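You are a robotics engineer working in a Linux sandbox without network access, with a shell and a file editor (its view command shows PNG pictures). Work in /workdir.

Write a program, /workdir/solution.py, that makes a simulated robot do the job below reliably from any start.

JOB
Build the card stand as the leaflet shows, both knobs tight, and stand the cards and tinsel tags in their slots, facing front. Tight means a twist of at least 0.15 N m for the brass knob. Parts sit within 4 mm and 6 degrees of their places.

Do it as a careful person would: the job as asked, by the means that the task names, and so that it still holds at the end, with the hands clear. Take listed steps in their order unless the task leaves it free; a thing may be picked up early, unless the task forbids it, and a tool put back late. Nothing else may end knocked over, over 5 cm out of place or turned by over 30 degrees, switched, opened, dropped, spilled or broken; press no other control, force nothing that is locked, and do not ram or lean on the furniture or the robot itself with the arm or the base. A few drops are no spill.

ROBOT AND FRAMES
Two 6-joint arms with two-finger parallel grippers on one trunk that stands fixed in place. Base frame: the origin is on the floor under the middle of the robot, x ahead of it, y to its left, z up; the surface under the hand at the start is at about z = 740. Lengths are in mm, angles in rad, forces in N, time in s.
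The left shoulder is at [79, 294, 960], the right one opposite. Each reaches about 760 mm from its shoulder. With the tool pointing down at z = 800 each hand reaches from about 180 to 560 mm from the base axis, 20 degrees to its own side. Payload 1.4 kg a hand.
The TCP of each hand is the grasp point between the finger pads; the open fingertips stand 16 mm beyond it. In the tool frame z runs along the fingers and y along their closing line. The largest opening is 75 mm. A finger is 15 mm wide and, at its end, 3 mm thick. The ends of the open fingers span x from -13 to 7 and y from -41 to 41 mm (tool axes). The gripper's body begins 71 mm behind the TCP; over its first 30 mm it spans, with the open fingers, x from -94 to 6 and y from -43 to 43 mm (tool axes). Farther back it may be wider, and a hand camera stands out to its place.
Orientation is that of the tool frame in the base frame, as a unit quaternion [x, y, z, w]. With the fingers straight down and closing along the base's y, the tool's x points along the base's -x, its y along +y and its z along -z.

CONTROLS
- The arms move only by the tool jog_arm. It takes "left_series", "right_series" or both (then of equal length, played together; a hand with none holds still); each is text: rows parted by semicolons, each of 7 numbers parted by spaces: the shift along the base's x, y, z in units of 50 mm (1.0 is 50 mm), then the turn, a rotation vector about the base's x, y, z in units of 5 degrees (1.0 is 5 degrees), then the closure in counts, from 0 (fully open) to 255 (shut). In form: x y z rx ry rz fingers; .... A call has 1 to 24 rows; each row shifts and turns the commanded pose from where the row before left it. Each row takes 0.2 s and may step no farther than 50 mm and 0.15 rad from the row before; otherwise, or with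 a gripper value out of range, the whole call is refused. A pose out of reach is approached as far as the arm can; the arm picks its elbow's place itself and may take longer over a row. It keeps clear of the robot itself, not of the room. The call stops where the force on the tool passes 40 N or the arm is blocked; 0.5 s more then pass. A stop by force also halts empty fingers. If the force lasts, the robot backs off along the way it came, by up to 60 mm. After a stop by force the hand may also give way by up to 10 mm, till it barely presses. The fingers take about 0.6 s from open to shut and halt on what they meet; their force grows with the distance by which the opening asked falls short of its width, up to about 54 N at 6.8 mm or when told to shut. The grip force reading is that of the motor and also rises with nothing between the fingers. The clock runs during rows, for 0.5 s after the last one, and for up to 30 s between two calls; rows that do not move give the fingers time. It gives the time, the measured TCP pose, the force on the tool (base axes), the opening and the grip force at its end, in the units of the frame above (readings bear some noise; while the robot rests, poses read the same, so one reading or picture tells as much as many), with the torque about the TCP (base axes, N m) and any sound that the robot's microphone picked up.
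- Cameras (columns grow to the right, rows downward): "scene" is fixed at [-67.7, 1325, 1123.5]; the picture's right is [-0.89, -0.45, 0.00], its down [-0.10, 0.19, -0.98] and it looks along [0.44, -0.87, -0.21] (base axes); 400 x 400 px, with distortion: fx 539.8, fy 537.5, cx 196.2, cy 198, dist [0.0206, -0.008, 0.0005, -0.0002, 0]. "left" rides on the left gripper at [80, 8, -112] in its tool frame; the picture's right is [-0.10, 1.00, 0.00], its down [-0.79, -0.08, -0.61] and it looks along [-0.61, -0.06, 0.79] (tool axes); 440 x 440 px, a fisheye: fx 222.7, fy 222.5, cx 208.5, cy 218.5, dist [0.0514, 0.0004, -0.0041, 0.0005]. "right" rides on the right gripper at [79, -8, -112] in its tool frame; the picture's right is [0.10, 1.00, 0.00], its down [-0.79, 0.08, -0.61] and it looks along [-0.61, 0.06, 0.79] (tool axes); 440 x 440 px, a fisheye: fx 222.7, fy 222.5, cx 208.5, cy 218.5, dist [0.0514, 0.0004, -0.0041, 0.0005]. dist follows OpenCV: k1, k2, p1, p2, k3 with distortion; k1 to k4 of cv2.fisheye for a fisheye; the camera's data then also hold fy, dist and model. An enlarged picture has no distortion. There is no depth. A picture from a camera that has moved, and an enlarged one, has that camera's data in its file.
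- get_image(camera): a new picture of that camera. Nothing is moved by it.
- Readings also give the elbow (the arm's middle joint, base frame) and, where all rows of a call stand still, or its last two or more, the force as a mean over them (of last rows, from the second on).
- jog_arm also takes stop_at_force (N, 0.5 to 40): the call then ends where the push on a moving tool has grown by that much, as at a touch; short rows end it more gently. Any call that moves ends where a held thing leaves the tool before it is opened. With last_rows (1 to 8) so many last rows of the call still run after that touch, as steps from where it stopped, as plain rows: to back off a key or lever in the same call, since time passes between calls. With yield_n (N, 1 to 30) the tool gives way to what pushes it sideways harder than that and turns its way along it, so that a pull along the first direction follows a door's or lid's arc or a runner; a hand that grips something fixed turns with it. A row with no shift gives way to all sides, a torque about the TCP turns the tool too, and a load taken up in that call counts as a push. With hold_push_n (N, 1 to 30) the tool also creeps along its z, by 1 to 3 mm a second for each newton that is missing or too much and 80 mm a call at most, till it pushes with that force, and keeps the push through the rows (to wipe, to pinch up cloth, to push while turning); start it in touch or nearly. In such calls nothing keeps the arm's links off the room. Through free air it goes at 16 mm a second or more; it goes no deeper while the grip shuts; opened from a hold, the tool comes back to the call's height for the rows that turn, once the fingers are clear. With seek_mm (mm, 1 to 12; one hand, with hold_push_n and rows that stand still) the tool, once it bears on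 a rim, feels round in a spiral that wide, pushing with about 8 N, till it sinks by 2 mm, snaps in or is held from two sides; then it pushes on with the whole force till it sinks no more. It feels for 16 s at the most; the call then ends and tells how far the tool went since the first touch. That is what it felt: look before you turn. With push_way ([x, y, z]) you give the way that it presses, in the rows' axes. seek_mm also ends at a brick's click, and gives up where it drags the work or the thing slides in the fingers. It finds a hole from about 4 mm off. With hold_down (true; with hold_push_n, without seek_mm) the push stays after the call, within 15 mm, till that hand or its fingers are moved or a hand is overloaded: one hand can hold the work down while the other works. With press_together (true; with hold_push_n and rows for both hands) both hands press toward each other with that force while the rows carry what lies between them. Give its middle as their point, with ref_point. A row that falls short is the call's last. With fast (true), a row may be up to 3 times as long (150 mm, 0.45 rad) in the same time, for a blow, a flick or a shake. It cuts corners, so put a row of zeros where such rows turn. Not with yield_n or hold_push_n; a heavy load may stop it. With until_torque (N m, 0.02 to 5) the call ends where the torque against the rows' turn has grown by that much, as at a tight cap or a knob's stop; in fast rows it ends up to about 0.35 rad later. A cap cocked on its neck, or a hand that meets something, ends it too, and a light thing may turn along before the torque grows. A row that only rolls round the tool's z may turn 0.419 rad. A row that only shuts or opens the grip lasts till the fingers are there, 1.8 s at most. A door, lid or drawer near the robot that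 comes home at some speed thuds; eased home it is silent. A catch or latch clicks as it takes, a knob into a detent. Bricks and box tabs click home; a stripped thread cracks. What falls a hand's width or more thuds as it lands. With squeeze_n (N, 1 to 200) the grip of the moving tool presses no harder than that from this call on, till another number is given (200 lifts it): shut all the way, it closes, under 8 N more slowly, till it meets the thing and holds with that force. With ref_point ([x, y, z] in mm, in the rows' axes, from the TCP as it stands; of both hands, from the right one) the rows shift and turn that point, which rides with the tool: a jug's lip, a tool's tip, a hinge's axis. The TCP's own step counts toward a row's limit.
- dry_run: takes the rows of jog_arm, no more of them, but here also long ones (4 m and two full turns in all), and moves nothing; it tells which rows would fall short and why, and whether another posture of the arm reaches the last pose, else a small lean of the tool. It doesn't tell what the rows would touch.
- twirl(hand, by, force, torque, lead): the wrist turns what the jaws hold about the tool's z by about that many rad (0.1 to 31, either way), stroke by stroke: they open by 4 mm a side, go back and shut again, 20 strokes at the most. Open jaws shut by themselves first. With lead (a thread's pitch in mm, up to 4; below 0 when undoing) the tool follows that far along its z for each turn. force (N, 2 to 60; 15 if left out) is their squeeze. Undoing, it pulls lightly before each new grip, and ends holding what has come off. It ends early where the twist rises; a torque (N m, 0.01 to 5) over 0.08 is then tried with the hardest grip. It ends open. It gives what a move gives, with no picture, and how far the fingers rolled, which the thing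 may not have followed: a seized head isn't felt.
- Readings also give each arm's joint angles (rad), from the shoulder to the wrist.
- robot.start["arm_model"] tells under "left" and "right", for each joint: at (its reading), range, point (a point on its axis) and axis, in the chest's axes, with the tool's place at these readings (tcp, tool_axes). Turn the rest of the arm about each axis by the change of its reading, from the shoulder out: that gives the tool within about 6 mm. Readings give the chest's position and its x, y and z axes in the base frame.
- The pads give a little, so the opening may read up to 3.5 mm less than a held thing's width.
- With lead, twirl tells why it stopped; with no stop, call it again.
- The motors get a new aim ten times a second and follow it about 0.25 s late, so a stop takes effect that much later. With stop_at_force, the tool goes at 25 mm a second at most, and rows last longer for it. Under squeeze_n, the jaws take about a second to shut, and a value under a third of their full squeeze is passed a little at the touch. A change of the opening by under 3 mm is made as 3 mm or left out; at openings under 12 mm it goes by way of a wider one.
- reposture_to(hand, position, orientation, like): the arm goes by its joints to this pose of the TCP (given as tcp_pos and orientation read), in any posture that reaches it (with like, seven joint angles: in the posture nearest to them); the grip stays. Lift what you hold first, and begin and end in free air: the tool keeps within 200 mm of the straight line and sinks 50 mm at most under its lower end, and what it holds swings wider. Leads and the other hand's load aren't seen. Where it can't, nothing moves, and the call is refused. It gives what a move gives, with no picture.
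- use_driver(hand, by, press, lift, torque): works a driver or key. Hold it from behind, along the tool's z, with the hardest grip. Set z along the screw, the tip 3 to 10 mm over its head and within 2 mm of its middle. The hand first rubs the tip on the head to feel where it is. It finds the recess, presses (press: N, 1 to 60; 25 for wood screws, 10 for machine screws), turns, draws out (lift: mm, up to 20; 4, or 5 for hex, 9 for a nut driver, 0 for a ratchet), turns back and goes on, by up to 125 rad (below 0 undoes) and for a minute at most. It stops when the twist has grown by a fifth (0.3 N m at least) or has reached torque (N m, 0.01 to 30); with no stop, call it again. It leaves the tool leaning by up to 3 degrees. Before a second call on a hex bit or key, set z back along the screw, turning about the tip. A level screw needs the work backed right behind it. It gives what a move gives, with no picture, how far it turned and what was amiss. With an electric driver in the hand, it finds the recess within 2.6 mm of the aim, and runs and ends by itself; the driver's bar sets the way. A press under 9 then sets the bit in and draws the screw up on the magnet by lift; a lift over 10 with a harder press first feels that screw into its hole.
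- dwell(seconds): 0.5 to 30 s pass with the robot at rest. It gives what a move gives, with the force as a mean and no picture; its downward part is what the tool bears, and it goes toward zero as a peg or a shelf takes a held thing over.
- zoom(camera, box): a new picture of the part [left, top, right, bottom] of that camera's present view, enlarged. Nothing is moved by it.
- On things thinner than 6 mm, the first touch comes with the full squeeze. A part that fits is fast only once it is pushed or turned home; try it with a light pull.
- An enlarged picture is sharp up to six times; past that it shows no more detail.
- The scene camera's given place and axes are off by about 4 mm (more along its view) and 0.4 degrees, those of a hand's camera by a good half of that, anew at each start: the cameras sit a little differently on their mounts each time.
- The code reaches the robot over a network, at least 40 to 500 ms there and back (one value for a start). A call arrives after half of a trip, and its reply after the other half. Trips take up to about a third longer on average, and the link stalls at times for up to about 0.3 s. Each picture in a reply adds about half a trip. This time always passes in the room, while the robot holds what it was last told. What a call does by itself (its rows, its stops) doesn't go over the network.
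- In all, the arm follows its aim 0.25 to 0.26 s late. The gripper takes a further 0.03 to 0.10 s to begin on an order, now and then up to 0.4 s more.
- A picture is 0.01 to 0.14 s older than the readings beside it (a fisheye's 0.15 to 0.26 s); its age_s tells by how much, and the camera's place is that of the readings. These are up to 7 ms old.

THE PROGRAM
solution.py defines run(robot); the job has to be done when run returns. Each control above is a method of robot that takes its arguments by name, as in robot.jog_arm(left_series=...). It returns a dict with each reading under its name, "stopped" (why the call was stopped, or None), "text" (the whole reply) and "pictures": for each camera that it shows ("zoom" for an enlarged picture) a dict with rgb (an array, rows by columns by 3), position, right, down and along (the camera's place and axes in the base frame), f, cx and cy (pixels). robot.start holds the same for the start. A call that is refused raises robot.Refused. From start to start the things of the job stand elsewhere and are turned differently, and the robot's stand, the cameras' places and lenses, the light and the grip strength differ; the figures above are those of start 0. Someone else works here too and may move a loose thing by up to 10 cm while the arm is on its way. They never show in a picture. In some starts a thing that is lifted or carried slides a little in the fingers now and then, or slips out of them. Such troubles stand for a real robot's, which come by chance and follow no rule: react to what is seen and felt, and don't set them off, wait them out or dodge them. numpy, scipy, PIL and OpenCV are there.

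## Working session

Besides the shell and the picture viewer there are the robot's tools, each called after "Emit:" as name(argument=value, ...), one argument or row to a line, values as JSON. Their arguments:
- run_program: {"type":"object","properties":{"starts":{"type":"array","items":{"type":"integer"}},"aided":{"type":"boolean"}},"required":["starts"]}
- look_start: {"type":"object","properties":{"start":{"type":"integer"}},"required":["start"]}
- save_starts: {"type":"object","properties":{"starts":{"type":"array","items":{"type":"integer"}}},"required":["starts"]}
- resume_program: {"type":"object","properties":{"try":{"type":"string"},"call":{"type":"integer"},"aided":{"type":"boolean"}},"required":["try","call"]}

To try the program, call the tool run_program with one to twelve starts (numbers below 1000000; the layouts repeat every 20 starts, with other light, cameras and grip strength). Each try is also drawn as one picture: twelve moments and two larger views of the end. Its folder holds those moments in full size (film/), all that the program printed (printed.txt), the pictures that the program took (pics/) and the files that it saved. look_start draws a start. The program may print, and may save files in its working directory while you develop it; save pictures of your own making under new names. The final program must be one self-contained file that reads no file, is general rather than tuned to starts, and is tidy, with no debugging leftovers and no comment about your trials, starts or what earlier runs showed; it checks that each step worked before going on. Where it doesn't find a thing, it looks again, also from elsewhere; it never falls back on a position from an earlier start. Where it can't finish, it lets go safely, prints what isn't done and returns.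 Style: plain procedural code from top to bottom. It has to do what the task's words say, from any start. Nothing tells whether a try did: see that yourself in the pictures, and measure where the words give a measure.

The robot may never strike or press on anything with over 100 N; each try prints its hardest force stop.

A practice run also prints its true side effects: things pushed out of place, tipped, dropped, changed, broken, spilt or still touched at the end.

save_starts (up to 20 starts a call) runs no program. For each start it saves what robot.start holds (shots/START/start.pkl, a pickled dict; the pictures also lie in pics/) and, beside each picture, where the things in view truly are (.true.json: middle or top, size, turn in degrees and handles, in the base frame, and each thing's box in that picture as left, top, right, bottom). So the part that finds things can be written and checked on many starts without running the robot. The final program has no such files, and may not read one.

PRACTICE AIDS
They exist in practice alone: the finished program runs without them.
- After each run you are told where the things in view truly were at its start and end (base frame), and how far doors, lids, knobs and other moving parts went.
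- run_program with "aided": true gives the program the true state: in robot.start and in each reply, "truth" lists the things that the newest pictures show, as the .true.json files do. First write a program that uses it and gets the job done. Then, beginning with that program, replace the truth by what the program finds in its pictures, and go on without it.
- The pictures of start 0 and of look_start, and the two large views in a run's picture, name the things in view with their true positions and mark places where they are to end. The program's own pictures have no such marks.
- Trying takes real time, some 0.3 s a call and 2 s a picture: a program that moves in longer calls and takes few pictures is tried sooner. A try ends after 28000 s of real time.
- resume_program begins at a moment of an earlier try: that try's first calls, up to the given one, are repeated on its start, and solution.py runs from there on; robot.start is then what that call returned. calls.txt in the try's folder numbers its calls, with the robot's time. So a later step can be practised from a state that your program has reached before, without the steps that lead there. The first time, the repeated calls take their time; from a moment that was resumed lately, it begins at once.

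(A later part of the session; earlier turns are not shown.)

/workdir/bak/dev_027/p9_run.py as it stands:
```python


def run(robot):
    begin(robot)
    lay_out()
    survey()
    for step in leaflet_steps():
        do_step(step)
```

```bash
cd /workdir; cp -r dev bak/dev_029; wc -l dev/p*.py; ls runs | tail -8; cat dev/p8_job.py
```

```text
   154 dev/p1_math.py
   306 dev/p2_vision.py
    99 dev/p3_models.py
   178 dev/p4_world.py
   276 dev/p5_motion.py
   321 dev/p6_look.py
   269 dev/p7_grips.py
   540 dev/p8_job.py
    47 dev/p9_run.py
  2190 total
027_start2
027_start5
028_start14
028_start22
028_start9
029_start14
029_start19
029_start22


# ---------------------------------------------------------------- taking hold and letting go

def look(camera, names, points):
    """Measures these things in one picture. Gives their fits."""
    pic = take_picture(camera, points)
    return [measure(camera, pic, name) for name in names]


def pinch(hand, goal, back, width, within=2):
    """Brings the open hand, which stands off from a pose, to that pose and shuts it on something so wide.
    Gives how far from the pose it was."""
    settle(hand, goal @ back, PAD, goal[:3, 2], (6,) * 3, 2)
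    settle(hand, goal, PAD, goal[:3, 2], (within,) * 3, 3, straight(hand, goal, goal @ back))
    off = pose_step(inv(goal) @ pose_of(hand))
    if np.linalg.norm(off[:3]) > 6:
        raise Trouble("the %s hand does not get to its grip" % hand)
    set_opening(hand, 0)
    if not width - 4.5 < now.reply[hand + "_width"] < width + 4:
        raise Trouble("the %s hand did not shut on what it should" % hand)
    return off


def release(hand, opening, back):
    """Takes the strain off the arm, opens the fingers and draws the hand back."""
    send({hand: aims_along(hand, [joints_now(hand)])[-1:]})
    set_opening(hand, opening)
    follow(hand, straight(hand, pose_of(hand) @ back), 0.4)


def close_on(hand, name, grip, askew=0):
    arm, opening = now.arms[hand], now.arms[hand].opening
    try:
        off = pinch(hand, pose_of(name) @ turn_z(askew) @ grip.pose, grip.back, grip.width)
    except Trouble:
        release(hand, opening, grip.back)
        raise
    held = grip.pose @ step_pose(off * (1, 0, 1, 0, 1, 0))
    turn = adjoint(held @ PAD)
    doubt = np.diag(np.linalg.solve(turn, np.linalg.solve(turn, relation(name, hand)[2]).T)) * (2, 0, 2, 0, 2, 0)
    put(name, hand, inv(held), turn @ (spread((1.5, 0.4, 1.5), (0.7, 1.5, 0.7)) + np.diag(doubt)) @ turn.T)
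    arm.held, arm.width = name, grip.width


def pick_up(name, places):
    thing = now.things[name]
    if thing.parent is None:
        refind(name)
    pick = choose_pick(name, places)
    hand = pick.hand
    relabel(name, pick.twin)
    now.arms[hand].opening = pick.opening
    travel(hand, joints_for(hand, pick.tool @ pick.grip.back)[0])
    pic = take_picture(hand, corners_of(name), 30)
    if thing.parent:
        measure(hand, pic, thing.parent, whole=True)
    if not measure(hand, pic, name).good:
        raise Trouble("the %s is not where it was" % name)
    close_on(hand, name, pick.grip, pick.askew)
    follow(hand, straight(hand, shift(0, 0, 35) @ pose_of(hand)), 0.35)
    return hand


def let_go(hand, parent):
    arm, back = now.arms[hand], present_grip(hand).back
    attach(arm.held, parent)
    arm.held = None
    release(hand, arm.width + 12, back)


def hand_over(hand, grip, meeting):
    taker, name = other(hand), now.arms[hand].held
    travel(hand, meeting)
    now.arms[taker].opening = grip.width + 20
    travel(taker, joints_for(taker, pose_of(name) @ grip.pose @ grip.back)[0], alone=True)
    fits = [look(camera, [name], corners_of(name))[0] for camera in (hand, taker)]
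    if not any(fit.good for fit in fits):
        raise Trouble("the %s is not seen in the hand" % name)
    back = present_grip(hand).back
    close_on(taker, name, grip)
    now.arms[hand].held = None
    set_opening(hand, now.arms[hand].width + 16)
    follow(hand, straight(hand, pose_of(hand) @ back), 0.4)
    return taker


def set_down(hand):
    """Lays the held part on a free spot of the table, as flat as the grip allows."""
    name, (model, held), room = now.arms[hand].held, load_of(hand), fixtures(furniture=now.furniture[1:])
    rests, spots = ways_to_lie(now.things[name].kind), []
    for k in range(12000):
        x, y, yaw, tilt = now.rng.uniform((230, -500, -180, -90), (520, 500, 180, 90))
        pose = shift(x, y, 0) @ turn_z(yaw) @ turn_y(tilt * (k % 4 == 0)) @ rests[now.rng.integers(len(rests))]
        low = blocks_of([(model, pose), (hand_model(40), pose @ inv(held))])[:, 6:, 2].min()
        pose = shift(0, 0, TABLE_Z + 1 - low) @ pose
        spots.append((apply(pose, (model["low"] + model["high"]) / 2)[2] - 5 * pose[2, 2] + np.hypot(x - 320, y) / 100, pose @ inv(held)))
    for _, tool in sorted(spots, key=lambda spot: spot[0]):
        (q, margin), (over, over_margin) = joints_for(hand, tool), joints_for(hand, shift(0, 0, 30) @ tool)
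        if min(margin, over_margin) > 0.1 and clearance(hand, q, 50, room, None, (model, held)) > 16:
            travel(hand, over)
            loosen(name, play_of(name))
            look(hand, [name], corners_of(name))
            settle(hand, tool, PAD, -UP, (4, 4, 2), 2, straight(hand, tool))
            let_go(hand, None)
            return loosen(name, spread(5, 5))
    raise Trouble("no free spot for the " + name)


# ---------------------------------------------------------------- sliding the base and the rack within reach

def slide(name, grips, width, slack, goals):
    """Takes a thing that stands on the table in these grips ({hand: the tool's pose in it}) and slides it to each goal."""
    back = shift(0, 0, -40)
    for hand, grip in grips.items():
        now.arms[hand].opening = width + slack
        travel(hand, joints_for(hand, pose_of(name) @ grip @ back)[0], alone=len(grips) > 1 and hand == HANDS[1])
        if not measure(hand, take_picture(hand), name, whole=True).good:
            raise Trouble("the %s is not where it was" % name)
    start = pose_of(name)
    try:
        for hand, grip in grips.items():
            pinch(hand, start @ grip, back, width, slack / 5)
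        for goal in goals:
            step, push = pose_step(inv(start) @ goal), 3.5 * unit((goal - start)[:3, 3])
            poses = [start @ step_pose(step * part) for part in np.linspace(0, 1, 3 + int(np.linalg.norm(step[:3]) / 6))[1:]]
            lags = {hand: np.zeros(3) for hand in grips}
            for _ in range(4):
                aims = {hand: [] for hand in grips}
                for (hand, grip), T in product(grips.items(), poses):
                    q = joints_for(hand, T @ grip)[0]
                    aims[hand].append(aim_at(hand, q, give(hand, q, (T @ grip @ PAD)[:3, 3], lags[hand], push)))
                if send(aims):
                    raise Trouble("the %s does not slide" % name)
                short = {hand: ((goal @ grip - pose_of(hand)) @ PAD)[:3, 3] * (1, 1, 0) for hand, grip in grips.items()}
                say("     short", short, now.reply[hand + "_width"])
                if max(map(np.linalg.norm, short.values())) < 5:
                    break
                lags, poses = {hand: lags[hand] + np.clip(short[hand], -20, 20) for hand in grips}, [goal] * 3
            start = goal
    finally:
        for hand in grips:
            release(hand, width + slack, back)
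        put(name, None, start, spread((8, 8, 2), (0.3, 0.3, 2)))
    refind(name)


def draw_base():
    """Slides the base toward the robot by its two sockets, so that the hands reach the top bar. The post tray
    in front of it is moved along only where that is needed, and by 3 cm at the most."""
    base = pose_of("base")
    touch = apply(pose_of("post tray"), [(41, -162, 0), (41, 106, 0)])[:, 0] + 85
    x = max(455, min(touch.max() + 16, 480), touch.mean() - 16)
    if x > base[0, 3] - 12:
        return
    grips = {hand: shift(65, 148 * SIDE[hand], 44) @ tool_pose((0, 0, 0), 0, 45) @ inv(PAD) for hand in HANDS}
    stops = [x - 16, x] if x < touch.max() + 10 else [x]
    slide("base", grips, 32, 26, [shift(stop, base[1, 3], base[2, 3]) for stop in stops])
    if len(stops) > 1:
        refind("post tray")


def slide_rack(goal):
    """Slides the rack by the wall in front of its first slot."""
    if np.linalg.norm((goal - pose_of("rack"))[:2, 3]) > 20:
        slide("rack", {"right": shift(-20, 38, 17) @ tool_pose((0, 0, 0), -90) @ inv(PAD)}, 30, 6, [goal])


# ---------------------------------------------------------------- setting a part into its seat

def glide(hand, step, pivot, poses, sweep, push=(0, 0, 0), twist=0.0, period=6):
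    """Leads a pose that rides on the held part through these poses over its seat, pushing (N), while the wrist
    sweeps it to and fro in turning directions (mm across and along) and twists it (N mm)."""
    seat, tool, path, extras = seat_of(step) @ step.aside, inv(now.things[step.name].pose @ pivot), [], []
    for k, pose in enumerate(poses):
        phase, fade = 2 * np.pi * (k + 1) / period, min(1, (len(poses) - 1 - k) / 3)
        way = np.array([np.sin(phase), np.sin(0.75 * phase), 0]) * (*sweep, 0) * fade
        force = step.push + (push - step.push) * min(1, (k + 1) / 4)
        path.append(joints_for(hand, seat @ pose @ tool)[0])
        extras.append(give(hand, path[-1], (seat @ pose)[:3, 3], seat[:3, :3] @ way, seat[:3, :3] @ force, twist * np.sin(0.6 * phase) * fade))
    step.push = np.array(push)
    creep(hand, path, extras)
    say("     glide ", pretty(pose_step(inv(seat_of(step)) @ pose_of(step.name) @ pivot)), np.array(end_heights(step)), now.reply[hand + "_contact_force"])


def ramp(start, end, count):
    """Poses from one (y, z, tilt) to another."""
    return [shift(0, y, z) @ turn_x(tilt) for y, z, tilt in np.linspace(start, end, count + 1)[1:]]


def lower(hand, step, top, bottom, rows, sweep, **options):
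    """Lowers the upright part between two heights over its seat. Gives the height of its higher end."""
    glide(hand, step, np.eye(4), ramp((0, top, 0), (0, bottom, 0), rows), sweep, **options)
    return end_heights(step).max()


def end_offsets(step):
    """How far the two ends of a part's foot are from their places."""
    return apply(inv(seat_of(step)) @ pose_of(step.name), ends_of(step.name)) - ends_of(step.name)


def end_heights(step):
    return end_offsets(step)[:, 2]


def is_seated(step, height=2.8):
    off = off_seat(step)
    say("   seated?", step.name, pretty(off), end_heights(step))
    return np.all(np.abs(end_offsets(step)) < (4, 6, height)) and np.linalg.norm(off[3:]) < 6 * DEG


def hover(hand, step, pivot, pose, recheck, within):
    """Brings a pose that rides on the held part to rest at a pose over its seat, by the cameras if recheck is given."""
    def goal():
        point = now.things[step.name].pose @ pivot
        return seat_of(step) @ step.aside @ pose @ inv(point), point

    step.push = np.zeros(3)
    if recheck:
        settle(hand, *goal(), -UP, (4, 4, 3), 2)
        recheck()
    if np.any(np.abs(miss(hand, *goal())[:3]) > within) or np.linalg.norm(miss(hand, *goal())[3:]) > 0.6 * DEG:
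        settle(hand, *goal(), -UP, within, 3)


def slot_in(hand, step, recheck):
    """Dips one corner of a flat part into its slot, slides it to the slot's end, and rights the part."""
    half, rim = MODELS[now.things[step.name].kind]["high"][1], step.depth
    end = np.sign(apply(inv(seat_of(step)), arm_chain(hand, joints_now(hand))[1][4])[1])
    corner, tilt, inset, wall = shift(0, end * half, 0), -end * min(4.5, np.degrees(5 / half)), end * (half - 4), end * (half + 1.5)
    hover(hand, step, corner, shift(0, inset, rim + 4) @ turn_x(tilt), recheck, (1.2, 2, 1.5))
    glide(hand, step, corner, ramp((inset, rim + 3, tilt), (inset, rim - 7.5, tilt), 23), (5, 1))
    if end_heights(step).min() > rim - 2.5:
        return False
    for push, deep in ((0.7, rim - 8.5), (1.5, rim - 9.5)):
        poses = ramp((inset, deep + 1, tilt), (wall, deep, tilt), 6) + ramp((wall, deep, tilt), (wall, deep, 0), 12)
        glide(hand, step, corner, poses, (2.5, 1), (0, end * push, 0), period=4)
        if end_heights(step).max() < rim - 2.5:
            lower(hand, step, deep, -1.5, 8, (2.5, 2), period=4)
            return True
        if end * off_seat(step)[1] > 5:
            break
    return False


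def lay_in(hand, step, recheck):
    """Lowers a rail into the notches of the sides, feeling to and fro for them."""
    rim = step.depth
    hover(hand, step, np.eye(4), shift(0, 0, rim + 4), recheck, (1, 0.9, 2.5))
    glide(hand, step, np.eye(4), ramp((0, rim + 3, 0), (0, 10, 0), 6) + ramp((0, 10, 0), (0, 1, 0), 18), (4.5, 1), twist=90)
    return end_heights(step).max() < 7.5 and lower(hand, step, 1, -3, 12, (2.5, 5), period=4) < 3.5


def stand_in(hand, step, recheck):
    """Dips one corner of a post into its socket, presses it into the socket's corner, and rights the post.
    The corner is one away from the wrist: only that way can a slanted hand push without lifting the foot."""
    rim, tool, room = step.depth, inv(now.things[step.name].pose), fixtures()
    wrist = unit(apply(inv(seat_of(step)), arm_chain(hand, joints_now(hand))[1][4]))[:2]

    def lean(way, part=1.0):
        return turn_x(-8 * part * way[1]) @ turn_y(8 * part * way[0])

    def merit(way):
        q, margin = joints_for(hand, seat_of(step) @ shift(0, 0, rim) @ lean(way) @ tool)
        return min(100 * margin, 2 * clearance(hand, q, 14, room), 10) - 5 * way @ wrist + now.rng.random()

    def poses(start, end, count):
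        return [shift(*way * out, z) @ lean(way, part) for out, z, part in np.linspace(start, end, count + 1)[1:]]

    way = max(np.array(list(product((-1, 1), (-1, 1)))), key=merit)
    corner = shift(*7 * way, 0)
    hover(hand, step, corner, shift(*2.5 * way, rim + 3) @ lean(way), recheck, (1.2, 1.2, 2))
    glide(hand, step, corner, poses((2, rim + 2, 1), (1.5, rim - 3.5, 1), 8), (0, 0), (0, 0, -0.3))
    glide(hand, step, corner, poses((2, rim - 3.5, 1), (8, rim - 6, 1), 12), (2, 2), (*0.65 * way, -1.2), period=4)
    if np.abs(end_offsets(step).mean(0)[:2]).max() > 7:
        return False
    glide(hand, step, corner, poses((8, rim - 6, 1), (7, rim - 13, -0.1), 18), (1.5, 1.5), (*0.45 * way, -1.2), 40, 4)
    if end_heights(step).max() > rim - 7.5 or np.abs(end_offsets(step).mean(0)[:2]).max() > 8:
        return False
    if not getattr(now, "trial", 0): lower(hand, step, rim - 13, -1.5, 12, (1.5, 1.5), period=4)
    return True


def thread_on(hand, step, recheck):
    """Lowers the bar over both studs. These sway too freely to be felt for."""
    rim = step.depth
    hover(hand, step, np.eye(4), shift(0, 0, rim + 3), recheck, (0.8, 0.8, 2))
    return (lower(hand, step, rim + 2, rim - 5, 8, (0, 0)) < rim - 2 and lower(hand, step, rim - 5, rim - 11, 10, (2, 2)) < rim - 8
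            and lower(hand, step, rim - 11, -1.5, 14, (1.5, 1.5), period=4) < 8)


def come_over(hand, step):
    """Brings the held part over its seat and measures both, with the other hand's camera from as many places as it takes.
    Gives a function that measures them again."""
    name, watcher = step.name, other(hand)
    thing, supports = now.things[name], [n for n, _ in step.supports]
    travel(hand, joints_for(hand, seat_of(step) @ shift(0, 0, step.depth + 22) @ inv(thing.pose))[0])
    half, top = MODELS[thing.kind]["high"][1:]
    wide, near = (apply(seat_of(step), list(product((-15, 15), (-half - 12, half + 12), (-10, step.depth + 25 + up))))
                  for up in (top, min(top, 50)))
    landmarks = ["bar"] + supports if thing.kind == "knob" else supports

    def recheck(points=near):
        fits = np.array([[fit.good for fit in look(camera, landmarks + [name], points)] for camera in (hand, watcher)])
        if not fits[:, -1].any():
            raise Trouble("the %s is not seen" % name)
        if not fits[:, :-1].any():
            raise Trouble("the place for the %s is not seen" % name)

    go_and_view(watcher, [name] + landmarks, wide)
    recheck(wide)
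    for _ in range(2):
        say("   doubt", doubt_about([name] + landmarks))
        if doubt_about([name] + landmarks) > 0.8:
            go_and_view(watcher, [name] + landmarks, near)
            look(watcher, landmarks + [name], near)
    say("   doubt", doubt_about([name] + landmarks))
    return recheck


def spiral(k):
    """The k-th of some small shifts that spread evenly round the origin."""
    return turn_z(137.5 * k) @ shift(0.55 * np.sqrt(k), 0, 0) @ turn_z(-137.5 * k)


def insert(hand, step):
    name, kind = step.name, now.things[step.name].kind
    recheck = come_over(hand, step)
    way_in = lay_in if kind.endswith("rail") else {"post": stand_in, "bar": thread_on}.get(kind, slot_in)
    for attempt in range(7):
        step.aside = spiral(attempt)
        down = way_in(hand, step, recheck if attempt % 2 == 0 else None)
        loosen(name, play_of(name) / 4)
        if down:
            recheck()
            if is_seated(step, step.depth / 2):
                break
        lower(hand, step, end_heights(step).min(), step.depth + 12, 12, (2, 2), period=4)
    else:
        raise Trouble("the %s does not go in" % name)
    let_go(hand, step.supports[0][0] if len(step.supports) == 1 else "base")
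    loosen(name, play_of(name))
    inspect(step, other(hand))


def inspect(step, hand):
    """Makes sure by this hand's camera, or else from other places, that a part sits in its seat, and takes that in."""
    name, supports = step.name, [n for n, _ in step.supports]
    tilt = (0.3, 0.3, 2) if now.things[name].kind == "post" else (0.2 if len(supports) > 1 else 1.5, 3, 2)
    for attempt in range(3):
        if attempt:
            go_and_view(hand, [name] + supports, corners_of(name), False)
        if look(hand, supports + [name], corners_of(name))[-1].good and is_seated(step):
            return correct(relation(name, now.things[name].parent)[1], -off_seat(step), np.linalg.inv(spread((0.7, 0.7, 0.3), tilt)))
        loosen(name, play_of(name))
    raise Trouble("the %s does not sit right" % name)


# ---------------------------------------------------------------- screwing a knob on
# The top bar is too high for a hand that points straight down, so the slanted hand circles round the stud.

LEAST_TWIST, FIRM_TWIST = 0.3, 0.42       # as read, with about 0.08 N m of the joints' friction


def round_stud(step, grip, angle, height):
    """The tool's pose in a grip on a knob that is turned so far and stands so high over its seat."""
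    return seat_of(step) @ shift(0, 0, height) @ turn_z(angle) @ grip


def stroke_range(hand, step, grip):
    """The angles between which the hand can circle."""
    room, ends = fixtures([step.name, "bar", step.supports[0][0]]), []
    for way in (5, -5):
        angle = 0
        while abs(angle) < 90:
            q, margin = joints_for(hand, round_stud(step, grip, angle + way, 0))
            if min(margin, joints_for(hand, round_stud(step, grip, angle + way, step.depth))[1]) < 0.1 or clearance(hand, q, 44, room) < 8:
                break
            angle += way
        ends.append(angle)
    return ends


def circle(hand, step, grip, start, end, height, push=0.0):
    """Takes the hand round the stud, pressing down (N). Gives the twist that it then bears against a clockwise turn (N m)."""
    parts = np.interp(np.linspace(0, 1, 3 + int(abs(end - start) / 8))[1:], (0, 0.1, 0.85, 1), (0, 0.06, 0.92, 1))
    path = [joints_for(hand, round_stud(step, grip, start + part * (end - start), height))[0] for part in parts]
    creep(hand, path, [give(hand, q, seat_of(step)[:3, 3] + 15 * UP, np.zeros(3), -push * UP) for q in path])
    strain = (arm_joints(hand, now.arms[hand].aim)[0] + now.arms[hand].sag - read_joints(hand)) * STIFFNESS / 1000
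    T = inv(seat_of(step)) @ pose_of(hand) @ inv(grip)
    say("     circle %.0f" % end, T[:3, 3], "ang %.1f" % heading(T), "j6 %.2f" % strain[5], now.reply[hand + "_wrist_torque"][2], now.reply[hand + "_width"], now.reply["text"].split("sound")[-1][:60] if "sound" in now.reply["text"] else "")
    return now.reply[hand + "_wrist_torque"][2]


def round_knob(step):
    return apply(seat_of(step), list(product((-25, 25), (-40, 40), (-25, 45))))


def knob_gap(step):
    """How far the knob is seen to stand over the bar, which may be lifted with it. A picture tells little of
    the depth, so the knob is taken to be where the line of sight passes nearest to the stud."""
    gaps, hole = [], apply(inv(pose_of("bar")), seat_of(step)[:3, 3])[:2]
    for camera in HANDS:
        pic = take_picture(camera, round_knob(step))
        fits = [fit_thing(camera, pic, name, extra=spread((2, 2, 3), turn)) for name, turn in ((step.name, 2), ("bar", 0.8))]
        knob, bar = (pose_of(fit.name) @ step_pose(fit.step) for fit in fits)
        off = (inv(bar) @ knob)[:3, 3] - (*hole, 20)
        sight = unit((inv(bar) @ (knob - pose_of(camera + " camera")))[:3, 3])
        if all(fit.good for fit in fits) and fits[0].weight > 5 and abs(sight[2]) < 0.8:
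            gaps.append(off[2] - sight[2] * (off[:2] @ sight[:2]) / (sight[:2] @ sight[:2]))
        say("     gap", camera[0], off, sight[2].round(1), ["m%.2f w%.0f" % (fit.matched, fit.weight) for fit in fits], np.array(gaps))
    return np.mean(gaps) if gaps else np.nan


def start_thread(hand, step):
    """Sets the held knob on its stud and turns it, till a light pull shows that the thread has caught."""
    name, rim = step.name, step.depth
    recheck = come_over(hand, step)
    for attempt in range(12):
        step.aside = spiral(attempt)
        hover(hand, step, np.eye(4), shift(0, 0, rim + 3), recheck if attempt % 2 == 0 else None, (0.6, 0.6, 2))
        lower(hand, step, rim + 2, rim - 3.5, 8, (0, 0))
        grip = inv(now.things[name].pose)
        last = stroke_range(hand, step, grip)[1]
        circle(hand, step, grip, 0, last, rim - 2, 2)
        circle(hand, step, grip, last, last, rim + 8)
        loosen(name, play_of(name) / 8)
        if knob_gap(step) < rim + 1.5:
            circle(hand, step, grip, last, last, rim - 2)
            put(name, step.supports[0][0], step.supports[0][1] @ shift(0, 0, rim - 2), spread((1, 1, 1.5), 2))
            step.hand, step.grip = hand, shift(0, 0, 14.5) @ frame(grip[:3, :3]) @ inv(PAD)
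            now.arms[hand].held = None
            return release(hand, 44, shift(0, 0, -45))
        follow(hand, straight(hand, shift(0, 0, 10) @ pose_of(hand)), 0.3)
        circle(hand, step, grip, last, 0, rim + 17)
    raise Trouble("the %s does not catch the thread" % name)


def tighten(step):
    """Screws the knob down stroke by stroke in a light grip. Once it bears on the bar, the hardest grip turns it
    in short steps till the twist is well over the one asked for."""
    name, hand, grip = step.name, step.hand, step.grip
    first, last = stroke_range(hand, step, grip)
    say("range", first, last, grip[:3, 2])
    now.arms[hand].opening, angle, twist, gap = 44, 0, 0.0, step.depth
    travel(hand, joints_for(hand, round_stud(step, grip, 0, 1) @ shift(0, 0, -45))[0])
    go_and_view(other(hand), [name, "bar"], round_knob(step))
    for camera in (other(hand), hand):
        look(camera, ["bar", name], round_knob(step))
    settle(hand, round_stud(step, grip, 0, 1), PAD, grip[:3, 2], (2, 2, 2), 3, straight(hand, round_stud(step, grip, 0, 1)))
    try:
        for stroke in range(45):
            set_opening(hand, 42)
            circle(hand, step, grip, angle, first, 1)
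            if stroke % 3 == 0 or twist > 0.18:
                gap = np.nan_to_num(knob_gap(step), nan=gap - 0.5)
                now.things[name].pose[2, 3] = step.supports[0][1][2, 3] + np.clip(gap, 0, step.depth)
            goal, firm = round_stud(step, grip, first, 1), twist > 0.18 or gap < 0.3
            if np.linalg.norm(miss(hand, goal, PAD)[:3]) > 2.5:
                settle(hand, goal, PAD, -UP, (2, 2, 2), 2)
            set_opening(hand, 0, squeeze_n=200 if firm else 15)
            if now.reply[hand + "_width"] < 18:
                raise Trouble("the %s is not on its stud" % name)
            angle, twists = first, []
            for end in np.linspace(first, last, 12 if firm else 2)[1:]:
                twists.append(circle(hand, step, grip, angle, end, 1, 1.5))
                angle, twist = end, np.mean(twists[-3:])
                if len(twists) > 2 and twist > FIRM_TWIST:
                    break
            if firm and gap < 2.5 and twist > LEAST_TWIST:
                return
        raise Trouble("the %s does not get tight" % name)
    finally:
        send({hand: aims_along(hand, [joints_now(hand)])[-1:]}, squeeze_n=200)
        release(hand, 44, shift(0, 0, -45))


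# ---------------------------------------------------------------- one step of the leaflet

def fit_part(step):
    name, thing = step.name, now.things[step.name]
    places = places_for(step, grips_of(thing.kind))
    for _ in range(6):
        hand = thing.parent if thing.parent in HANDS else pick_up(name, places)
        place, grip, meeting = choose_handover(hand, step, places)
        if place:
            relabel(name, inv(place.twin))
            return (start_thread if thing.kind == "knob" else insert)(hand, step)
        if grip:
            hand_over(hand, grip, meeting)
        elif not is_card(name):
            set_down(hand)
    raise Trouble("no way to place the " + name)


def do_step(step):
    thing = now.things[step.name]
    if thing.kind == "knob":
        if holder_of(step.name) != "base":
            fit_part(step)
        tighten(step)
    elif holder_of(step.name) != "base" or not is_seated(step):
        fit_part(step)


def confirm(step):
    """Looks at a card once more, and puts it back if it has left its slot."""
    refind(step.name)
    do_step(step)


def take_stock(name):
    """After a trouble, finds out whether a part is still in the hand, and else where it is."""
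    thing = now.things[name]
    hand = thing.parent
    if hand in HANDS:
        loosen(name, play_of(name))
        if now.reply[hand + "_width"] > now.arms[hand].width - 4.5 and look(hand, [name], corners_of(name))[0].good:
            return refind("base")
        attach(name, None)
        now.arms[hand].held = None
        middle = corners_of(name).mean(0)
        put(name, None, shift(middle[0], middle[1], TABLE_Z) @ ways_to_lie(thing.kind)[0], spread(30, 20))
    refind(name)


def try_to(action, name, *arguments):
    """Tells whether an action on a thing worked within a few attempts."""
    for attempt in range(6):
        now.whim = 2.5 * min(attempt, 3)     # a new attempt prefers other grips
        try:
            if attempt:
                now.meetings = {hand: [] for hand in HANDS}
                take_stock(name)
            action(*arguments)
            return True
        except (Trouble, now.robot.Refused) as trouble:
            print("%s: %s" % (name, trouble))
            say("TROUBLE", name, trouble)
    return False
```

```bash
cd /workdir; cat dev/p9_run.py; cat dev/dg.sh; cat dev/x1.py
```

```text
# ---------------------------------------------------------------- the job

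def build(undone):
    """Follows the leaflet, striking each step off the list when it has worked."""
    survey()
    sort_tags()
    steps = leaflet_steps()
    frame_steps, card_steps = steps[:10], steps[10:]
    undone[:] = [step.name for step in steps]
    try_to(draw_base, "base")
    for step in frame_steps:
        if not try_to(do_step, step.name, step):
            return
        undone.remove(step.name)
    home = pose_of("rack")
    try_to(slide_rack, "rack", shift(min(0, 245 - home[0, 3]), 0, 0) @ home)
    for step in card_steps:
        if not try_to(do_step, step.name, step):
            break
        undone.remove(step.name)
    else:
        undone += [step.name for step in card_steps if not try_to(confirm, step.name, step)]
    clear_hands()
    if not try_to(slide_rack, "rack", home):
        undone.append("putting the rack back")


def clear_hands():
    for hand in HANDS:
        if now.arms[hand].held:
            try_to(set_down, now.arms[hand].held, hand)


def run(robot):
    begin(robot)
    lay_out()
    undone = ["the whole stand"]
    try:
        build(undone)
    except (Trouble, robot.Refused) as trouble:
        print(trouble)
    clear_hands()
    for hand in HANDS:
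        try_to(park, "base", hand)
    print("Not done: " + ", ".join(undone) if undone else "The stand is built and all cards and tags are in.")
#!/bin/bash
# dg.sh RUN from to [all]
f=$(ls -d /workdir/runs/$1*)/say.txt
if [ -z "$4" ]; then awk -v a=$2 -v b=$3 '$1>=a && $1<=b' $f | grep -v "^ *[0-9]* *[lrs] [a-z]\|settle" | sed 's/  */ /g; s/\[ /[/g; s/ real=.*//' | cut -c1-150
else awk -v a=$2 -v b=$3 '$1>=a && $1<=b' $f | sed 's/  */ /g; s/\[ /[/g; s/ real=.*//; s/\(settle \[[^]]*\]\).*/\1/' | cut -c1-150; fi
_insert=insert
def insert(hand, step):
    if step.name=="post 0":
        recheck = come_over(hand, step); rng=np.random.default_rng(1); now.trial=1
        for k in range(6):
            step.aside=shift(*rng.normal(size=2)*1.2,0)
            down=stand_in(hand,step,recheck if k%2==0 else None); say("TRIAL",k,step.aside[:2,3],down)
            lower(hand, step, end_heights(step).min(), step.depth + 12, 12, (2, 2), period=4); loosen(step.name, play_of(step.name)/4)
        now.trial=0
    _insert(hand, step)

def experiment():
    lay_out(); survey(); sort_tags()
    assert try_to(draw_base, "base")
    steps=leaflet_steps()
    for st in steps[5:10]:
        if not try_to(do_step, st.name, st): return
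    hand,grip=st.hand,st.grip
    settle(hand, round_stud(st, grip, -30, 1), PAD, grip[:3, 2], (2, 2, 2), 3, straight(hand, round_stud(st, grip, -30, 1)))
    set_opening(hand,0); say("UNDO")
    for a in range(-30,10,2): circle(hand, st, grip, a, a+2, 1, 0)
```

```bash
cd /workdir; grep -n "UNDO" runs/029_start14/say.txt; grep "circle\|UNDO\|gap\|TROUBLE\|range" runs/029_start14/say.txt | awk '$1>=560' | sed 's/  */ /g; s/\[ /[/g; s/ real=.*//' | cut -c1-110 | tail -62; tail -25 runs/029_start14/printed.txt
```

```text
557: 596 UNDO
 561 circle -90 [-0.9 0.7 0.8] ang -89.5 j6 0.05 0.11 24.4 
 563 circle 20 [4.1 -2.9 6.4] ang 19.2 j6 -0.07 -0.05 42.4 
 564 gap l [-0.5 -0.5 0.5] -0.2 ['m1.00 w11', 'm0.74 w29'] [0.6]
 565 gap r [-0.4 -2.3 0.8] -0.3 ['m1.00 w12', 'm0.88 w24'] [0.6 0. ]
 569 circle 10 [-1.9 -0.1 -1.6] ang 10.7 j6 0.06 0.14 24.2 
 570 circle 0 [-2.3 -0.4 -1.1] ang 0.7 j6 0.05 0.16 24.2 
 571 circle -10 [-3.1 -0.3 -1.3] ang -8.8 j6 0.09 0.29 24.2 
 572 circle -20 [-3.5 -0.7 -1.4] ang -18.0 j6 0.15 0.51 24.2 
 573 circle -30 [-3.2 -0.2 -1.3] ang -28.9 j6 0.08 0.12 23.9 
 574 circle -40 [-3.4 0.1 -1.1] ang -39.1 j6 0.06 0.22 23.9 
 575 circle -50 [-3.3 0.2 -1.7] ang -49.2 j6 0.04 0.19 23.9 
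 576 circle -60 [-3.2 0.1 -1.8] ang -59.0 j6 0.05 0.2 23.9 
 577 circle -70 [-2.5 0.4 -1.5] ang -68.8 j6 0.06 0.22 23.9 
 578 circle -80 [-1.4 0.3 -1.5] ang -79.0 j6 0.06 0.28 23.9 
 579 circle -90 [-0.8 0.6 -1.6] ang -89.4 j6 0.07 0.26 23.9 
 581 circle 20 [3.6 -3. 5. ] ang 19.6 j6 -0.04 -0.05 42.1 
 582 gap l [-0.3 -1.2 0.3] -0.2 ['m1.00 w11', 'm0.75 w29'] [0.5]
 583 gap r [-0.3 -1.6 0.7] -0.3 ['m0.92 w16', 'm0.87 w24'] [0.5 0.1]
 586 circle 10 [-2.6 -0.5 -0.8] ang 11.9 j6 0.20 0.4 23.9 
 587 circle 0 [-2.2 0.9 -1.1] ang 1.8 j6 0.15 0.38 23.9 
 588 circle -10 [-0.9 1.2 -1. ] ang -8.4 j6 0.12 0.33 23.9 
 589 circle -20 [-1.6 0.8 -1.1] ang -16.9 j6 0.27 0.79 23.9 
 596 UNDO
 597 circle -28 [0.9 -2.1 2.6] ang -29.4 j6 -0.11 -0.22 23.9 
 598 circle -26 [0.9 -2. 2.6] ang -28.1 j6 -0.16 -0.23 23.9 
 599 circle -24 [2.4 -1.9 2.8] ang -26.2 j6 -0.18 -0.37 23.9 
 600 circle -22 [2.3 -1.8 2.5] ang -24.6 j6 -0.22 -0.35 23.9 
 601 circle -20 [2. -1.9 2.5] ang -22.7 j6 -0.22 -0.41 23.9 
 602 circle -18 [2.3 -1.7 2.7] ang -20.3 j6 -0.19 -0.35 23.7 
 603 circle -16 [2.4 -1.7 2.5] ang -18.6 j6 -0.22 -0.34 23.7 
 604 circle -14 [2.7 -1.5 2.6] ang -16.6 j6 -0.21 -0.32 23.7 
 605 circle -12 [2.6 -1.4 2.4] ang -14.4 j6 -0.21 -0.42 23.7 
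 606 circle -10 [2.8 -1.3 2.4] ang -12.5 j6 -0.23 -0.46 23.7 
 607 circle -8 [2.4 -1.4 2.4] ang -10.2 j6 -0.20 -0.43 23.7 
 608 circle -6 [2.5 -1.1 2.1] ang -8.3 j6 -0.22 -0.49 23.7 
 609 circle -4 [2.5 -1.2 2.2] ang -6.8 j6 -0.25 -0.47 23.7 
 610 circle -2 [2.3 -1.2 2.2] ang -4.7 j6 -0.25 -0.51 23.9 
 611 circle 0 [2. -1.5 2.1] ang -2.4 j6 -0.22 -0.54 23.9 
 612 circle 2 [1.8 -1.5 2.3] ang -0.4 j6 -0.23 -0.42 23.9 
 613 circle 4 [1.6 -1.7 2.3] ang 1.7 j6 -0.21 -0.41 23.9 
 614 circle 6 [1.7 -1.6 2. ] ang 3.7 j6 -0.22 -0.37 23.9 
 615 circle 8 [2.1 -1.5 2. ] ang 6.1 j6 -0.19 -0.41 24.2 
 616 circle 10 [1.5 -1.7 2.1] ang 8.0 j6 -0.21 -0.39 24.2 
knob 1: a pose is out of reach
knob 1: a pose is out of reach
```

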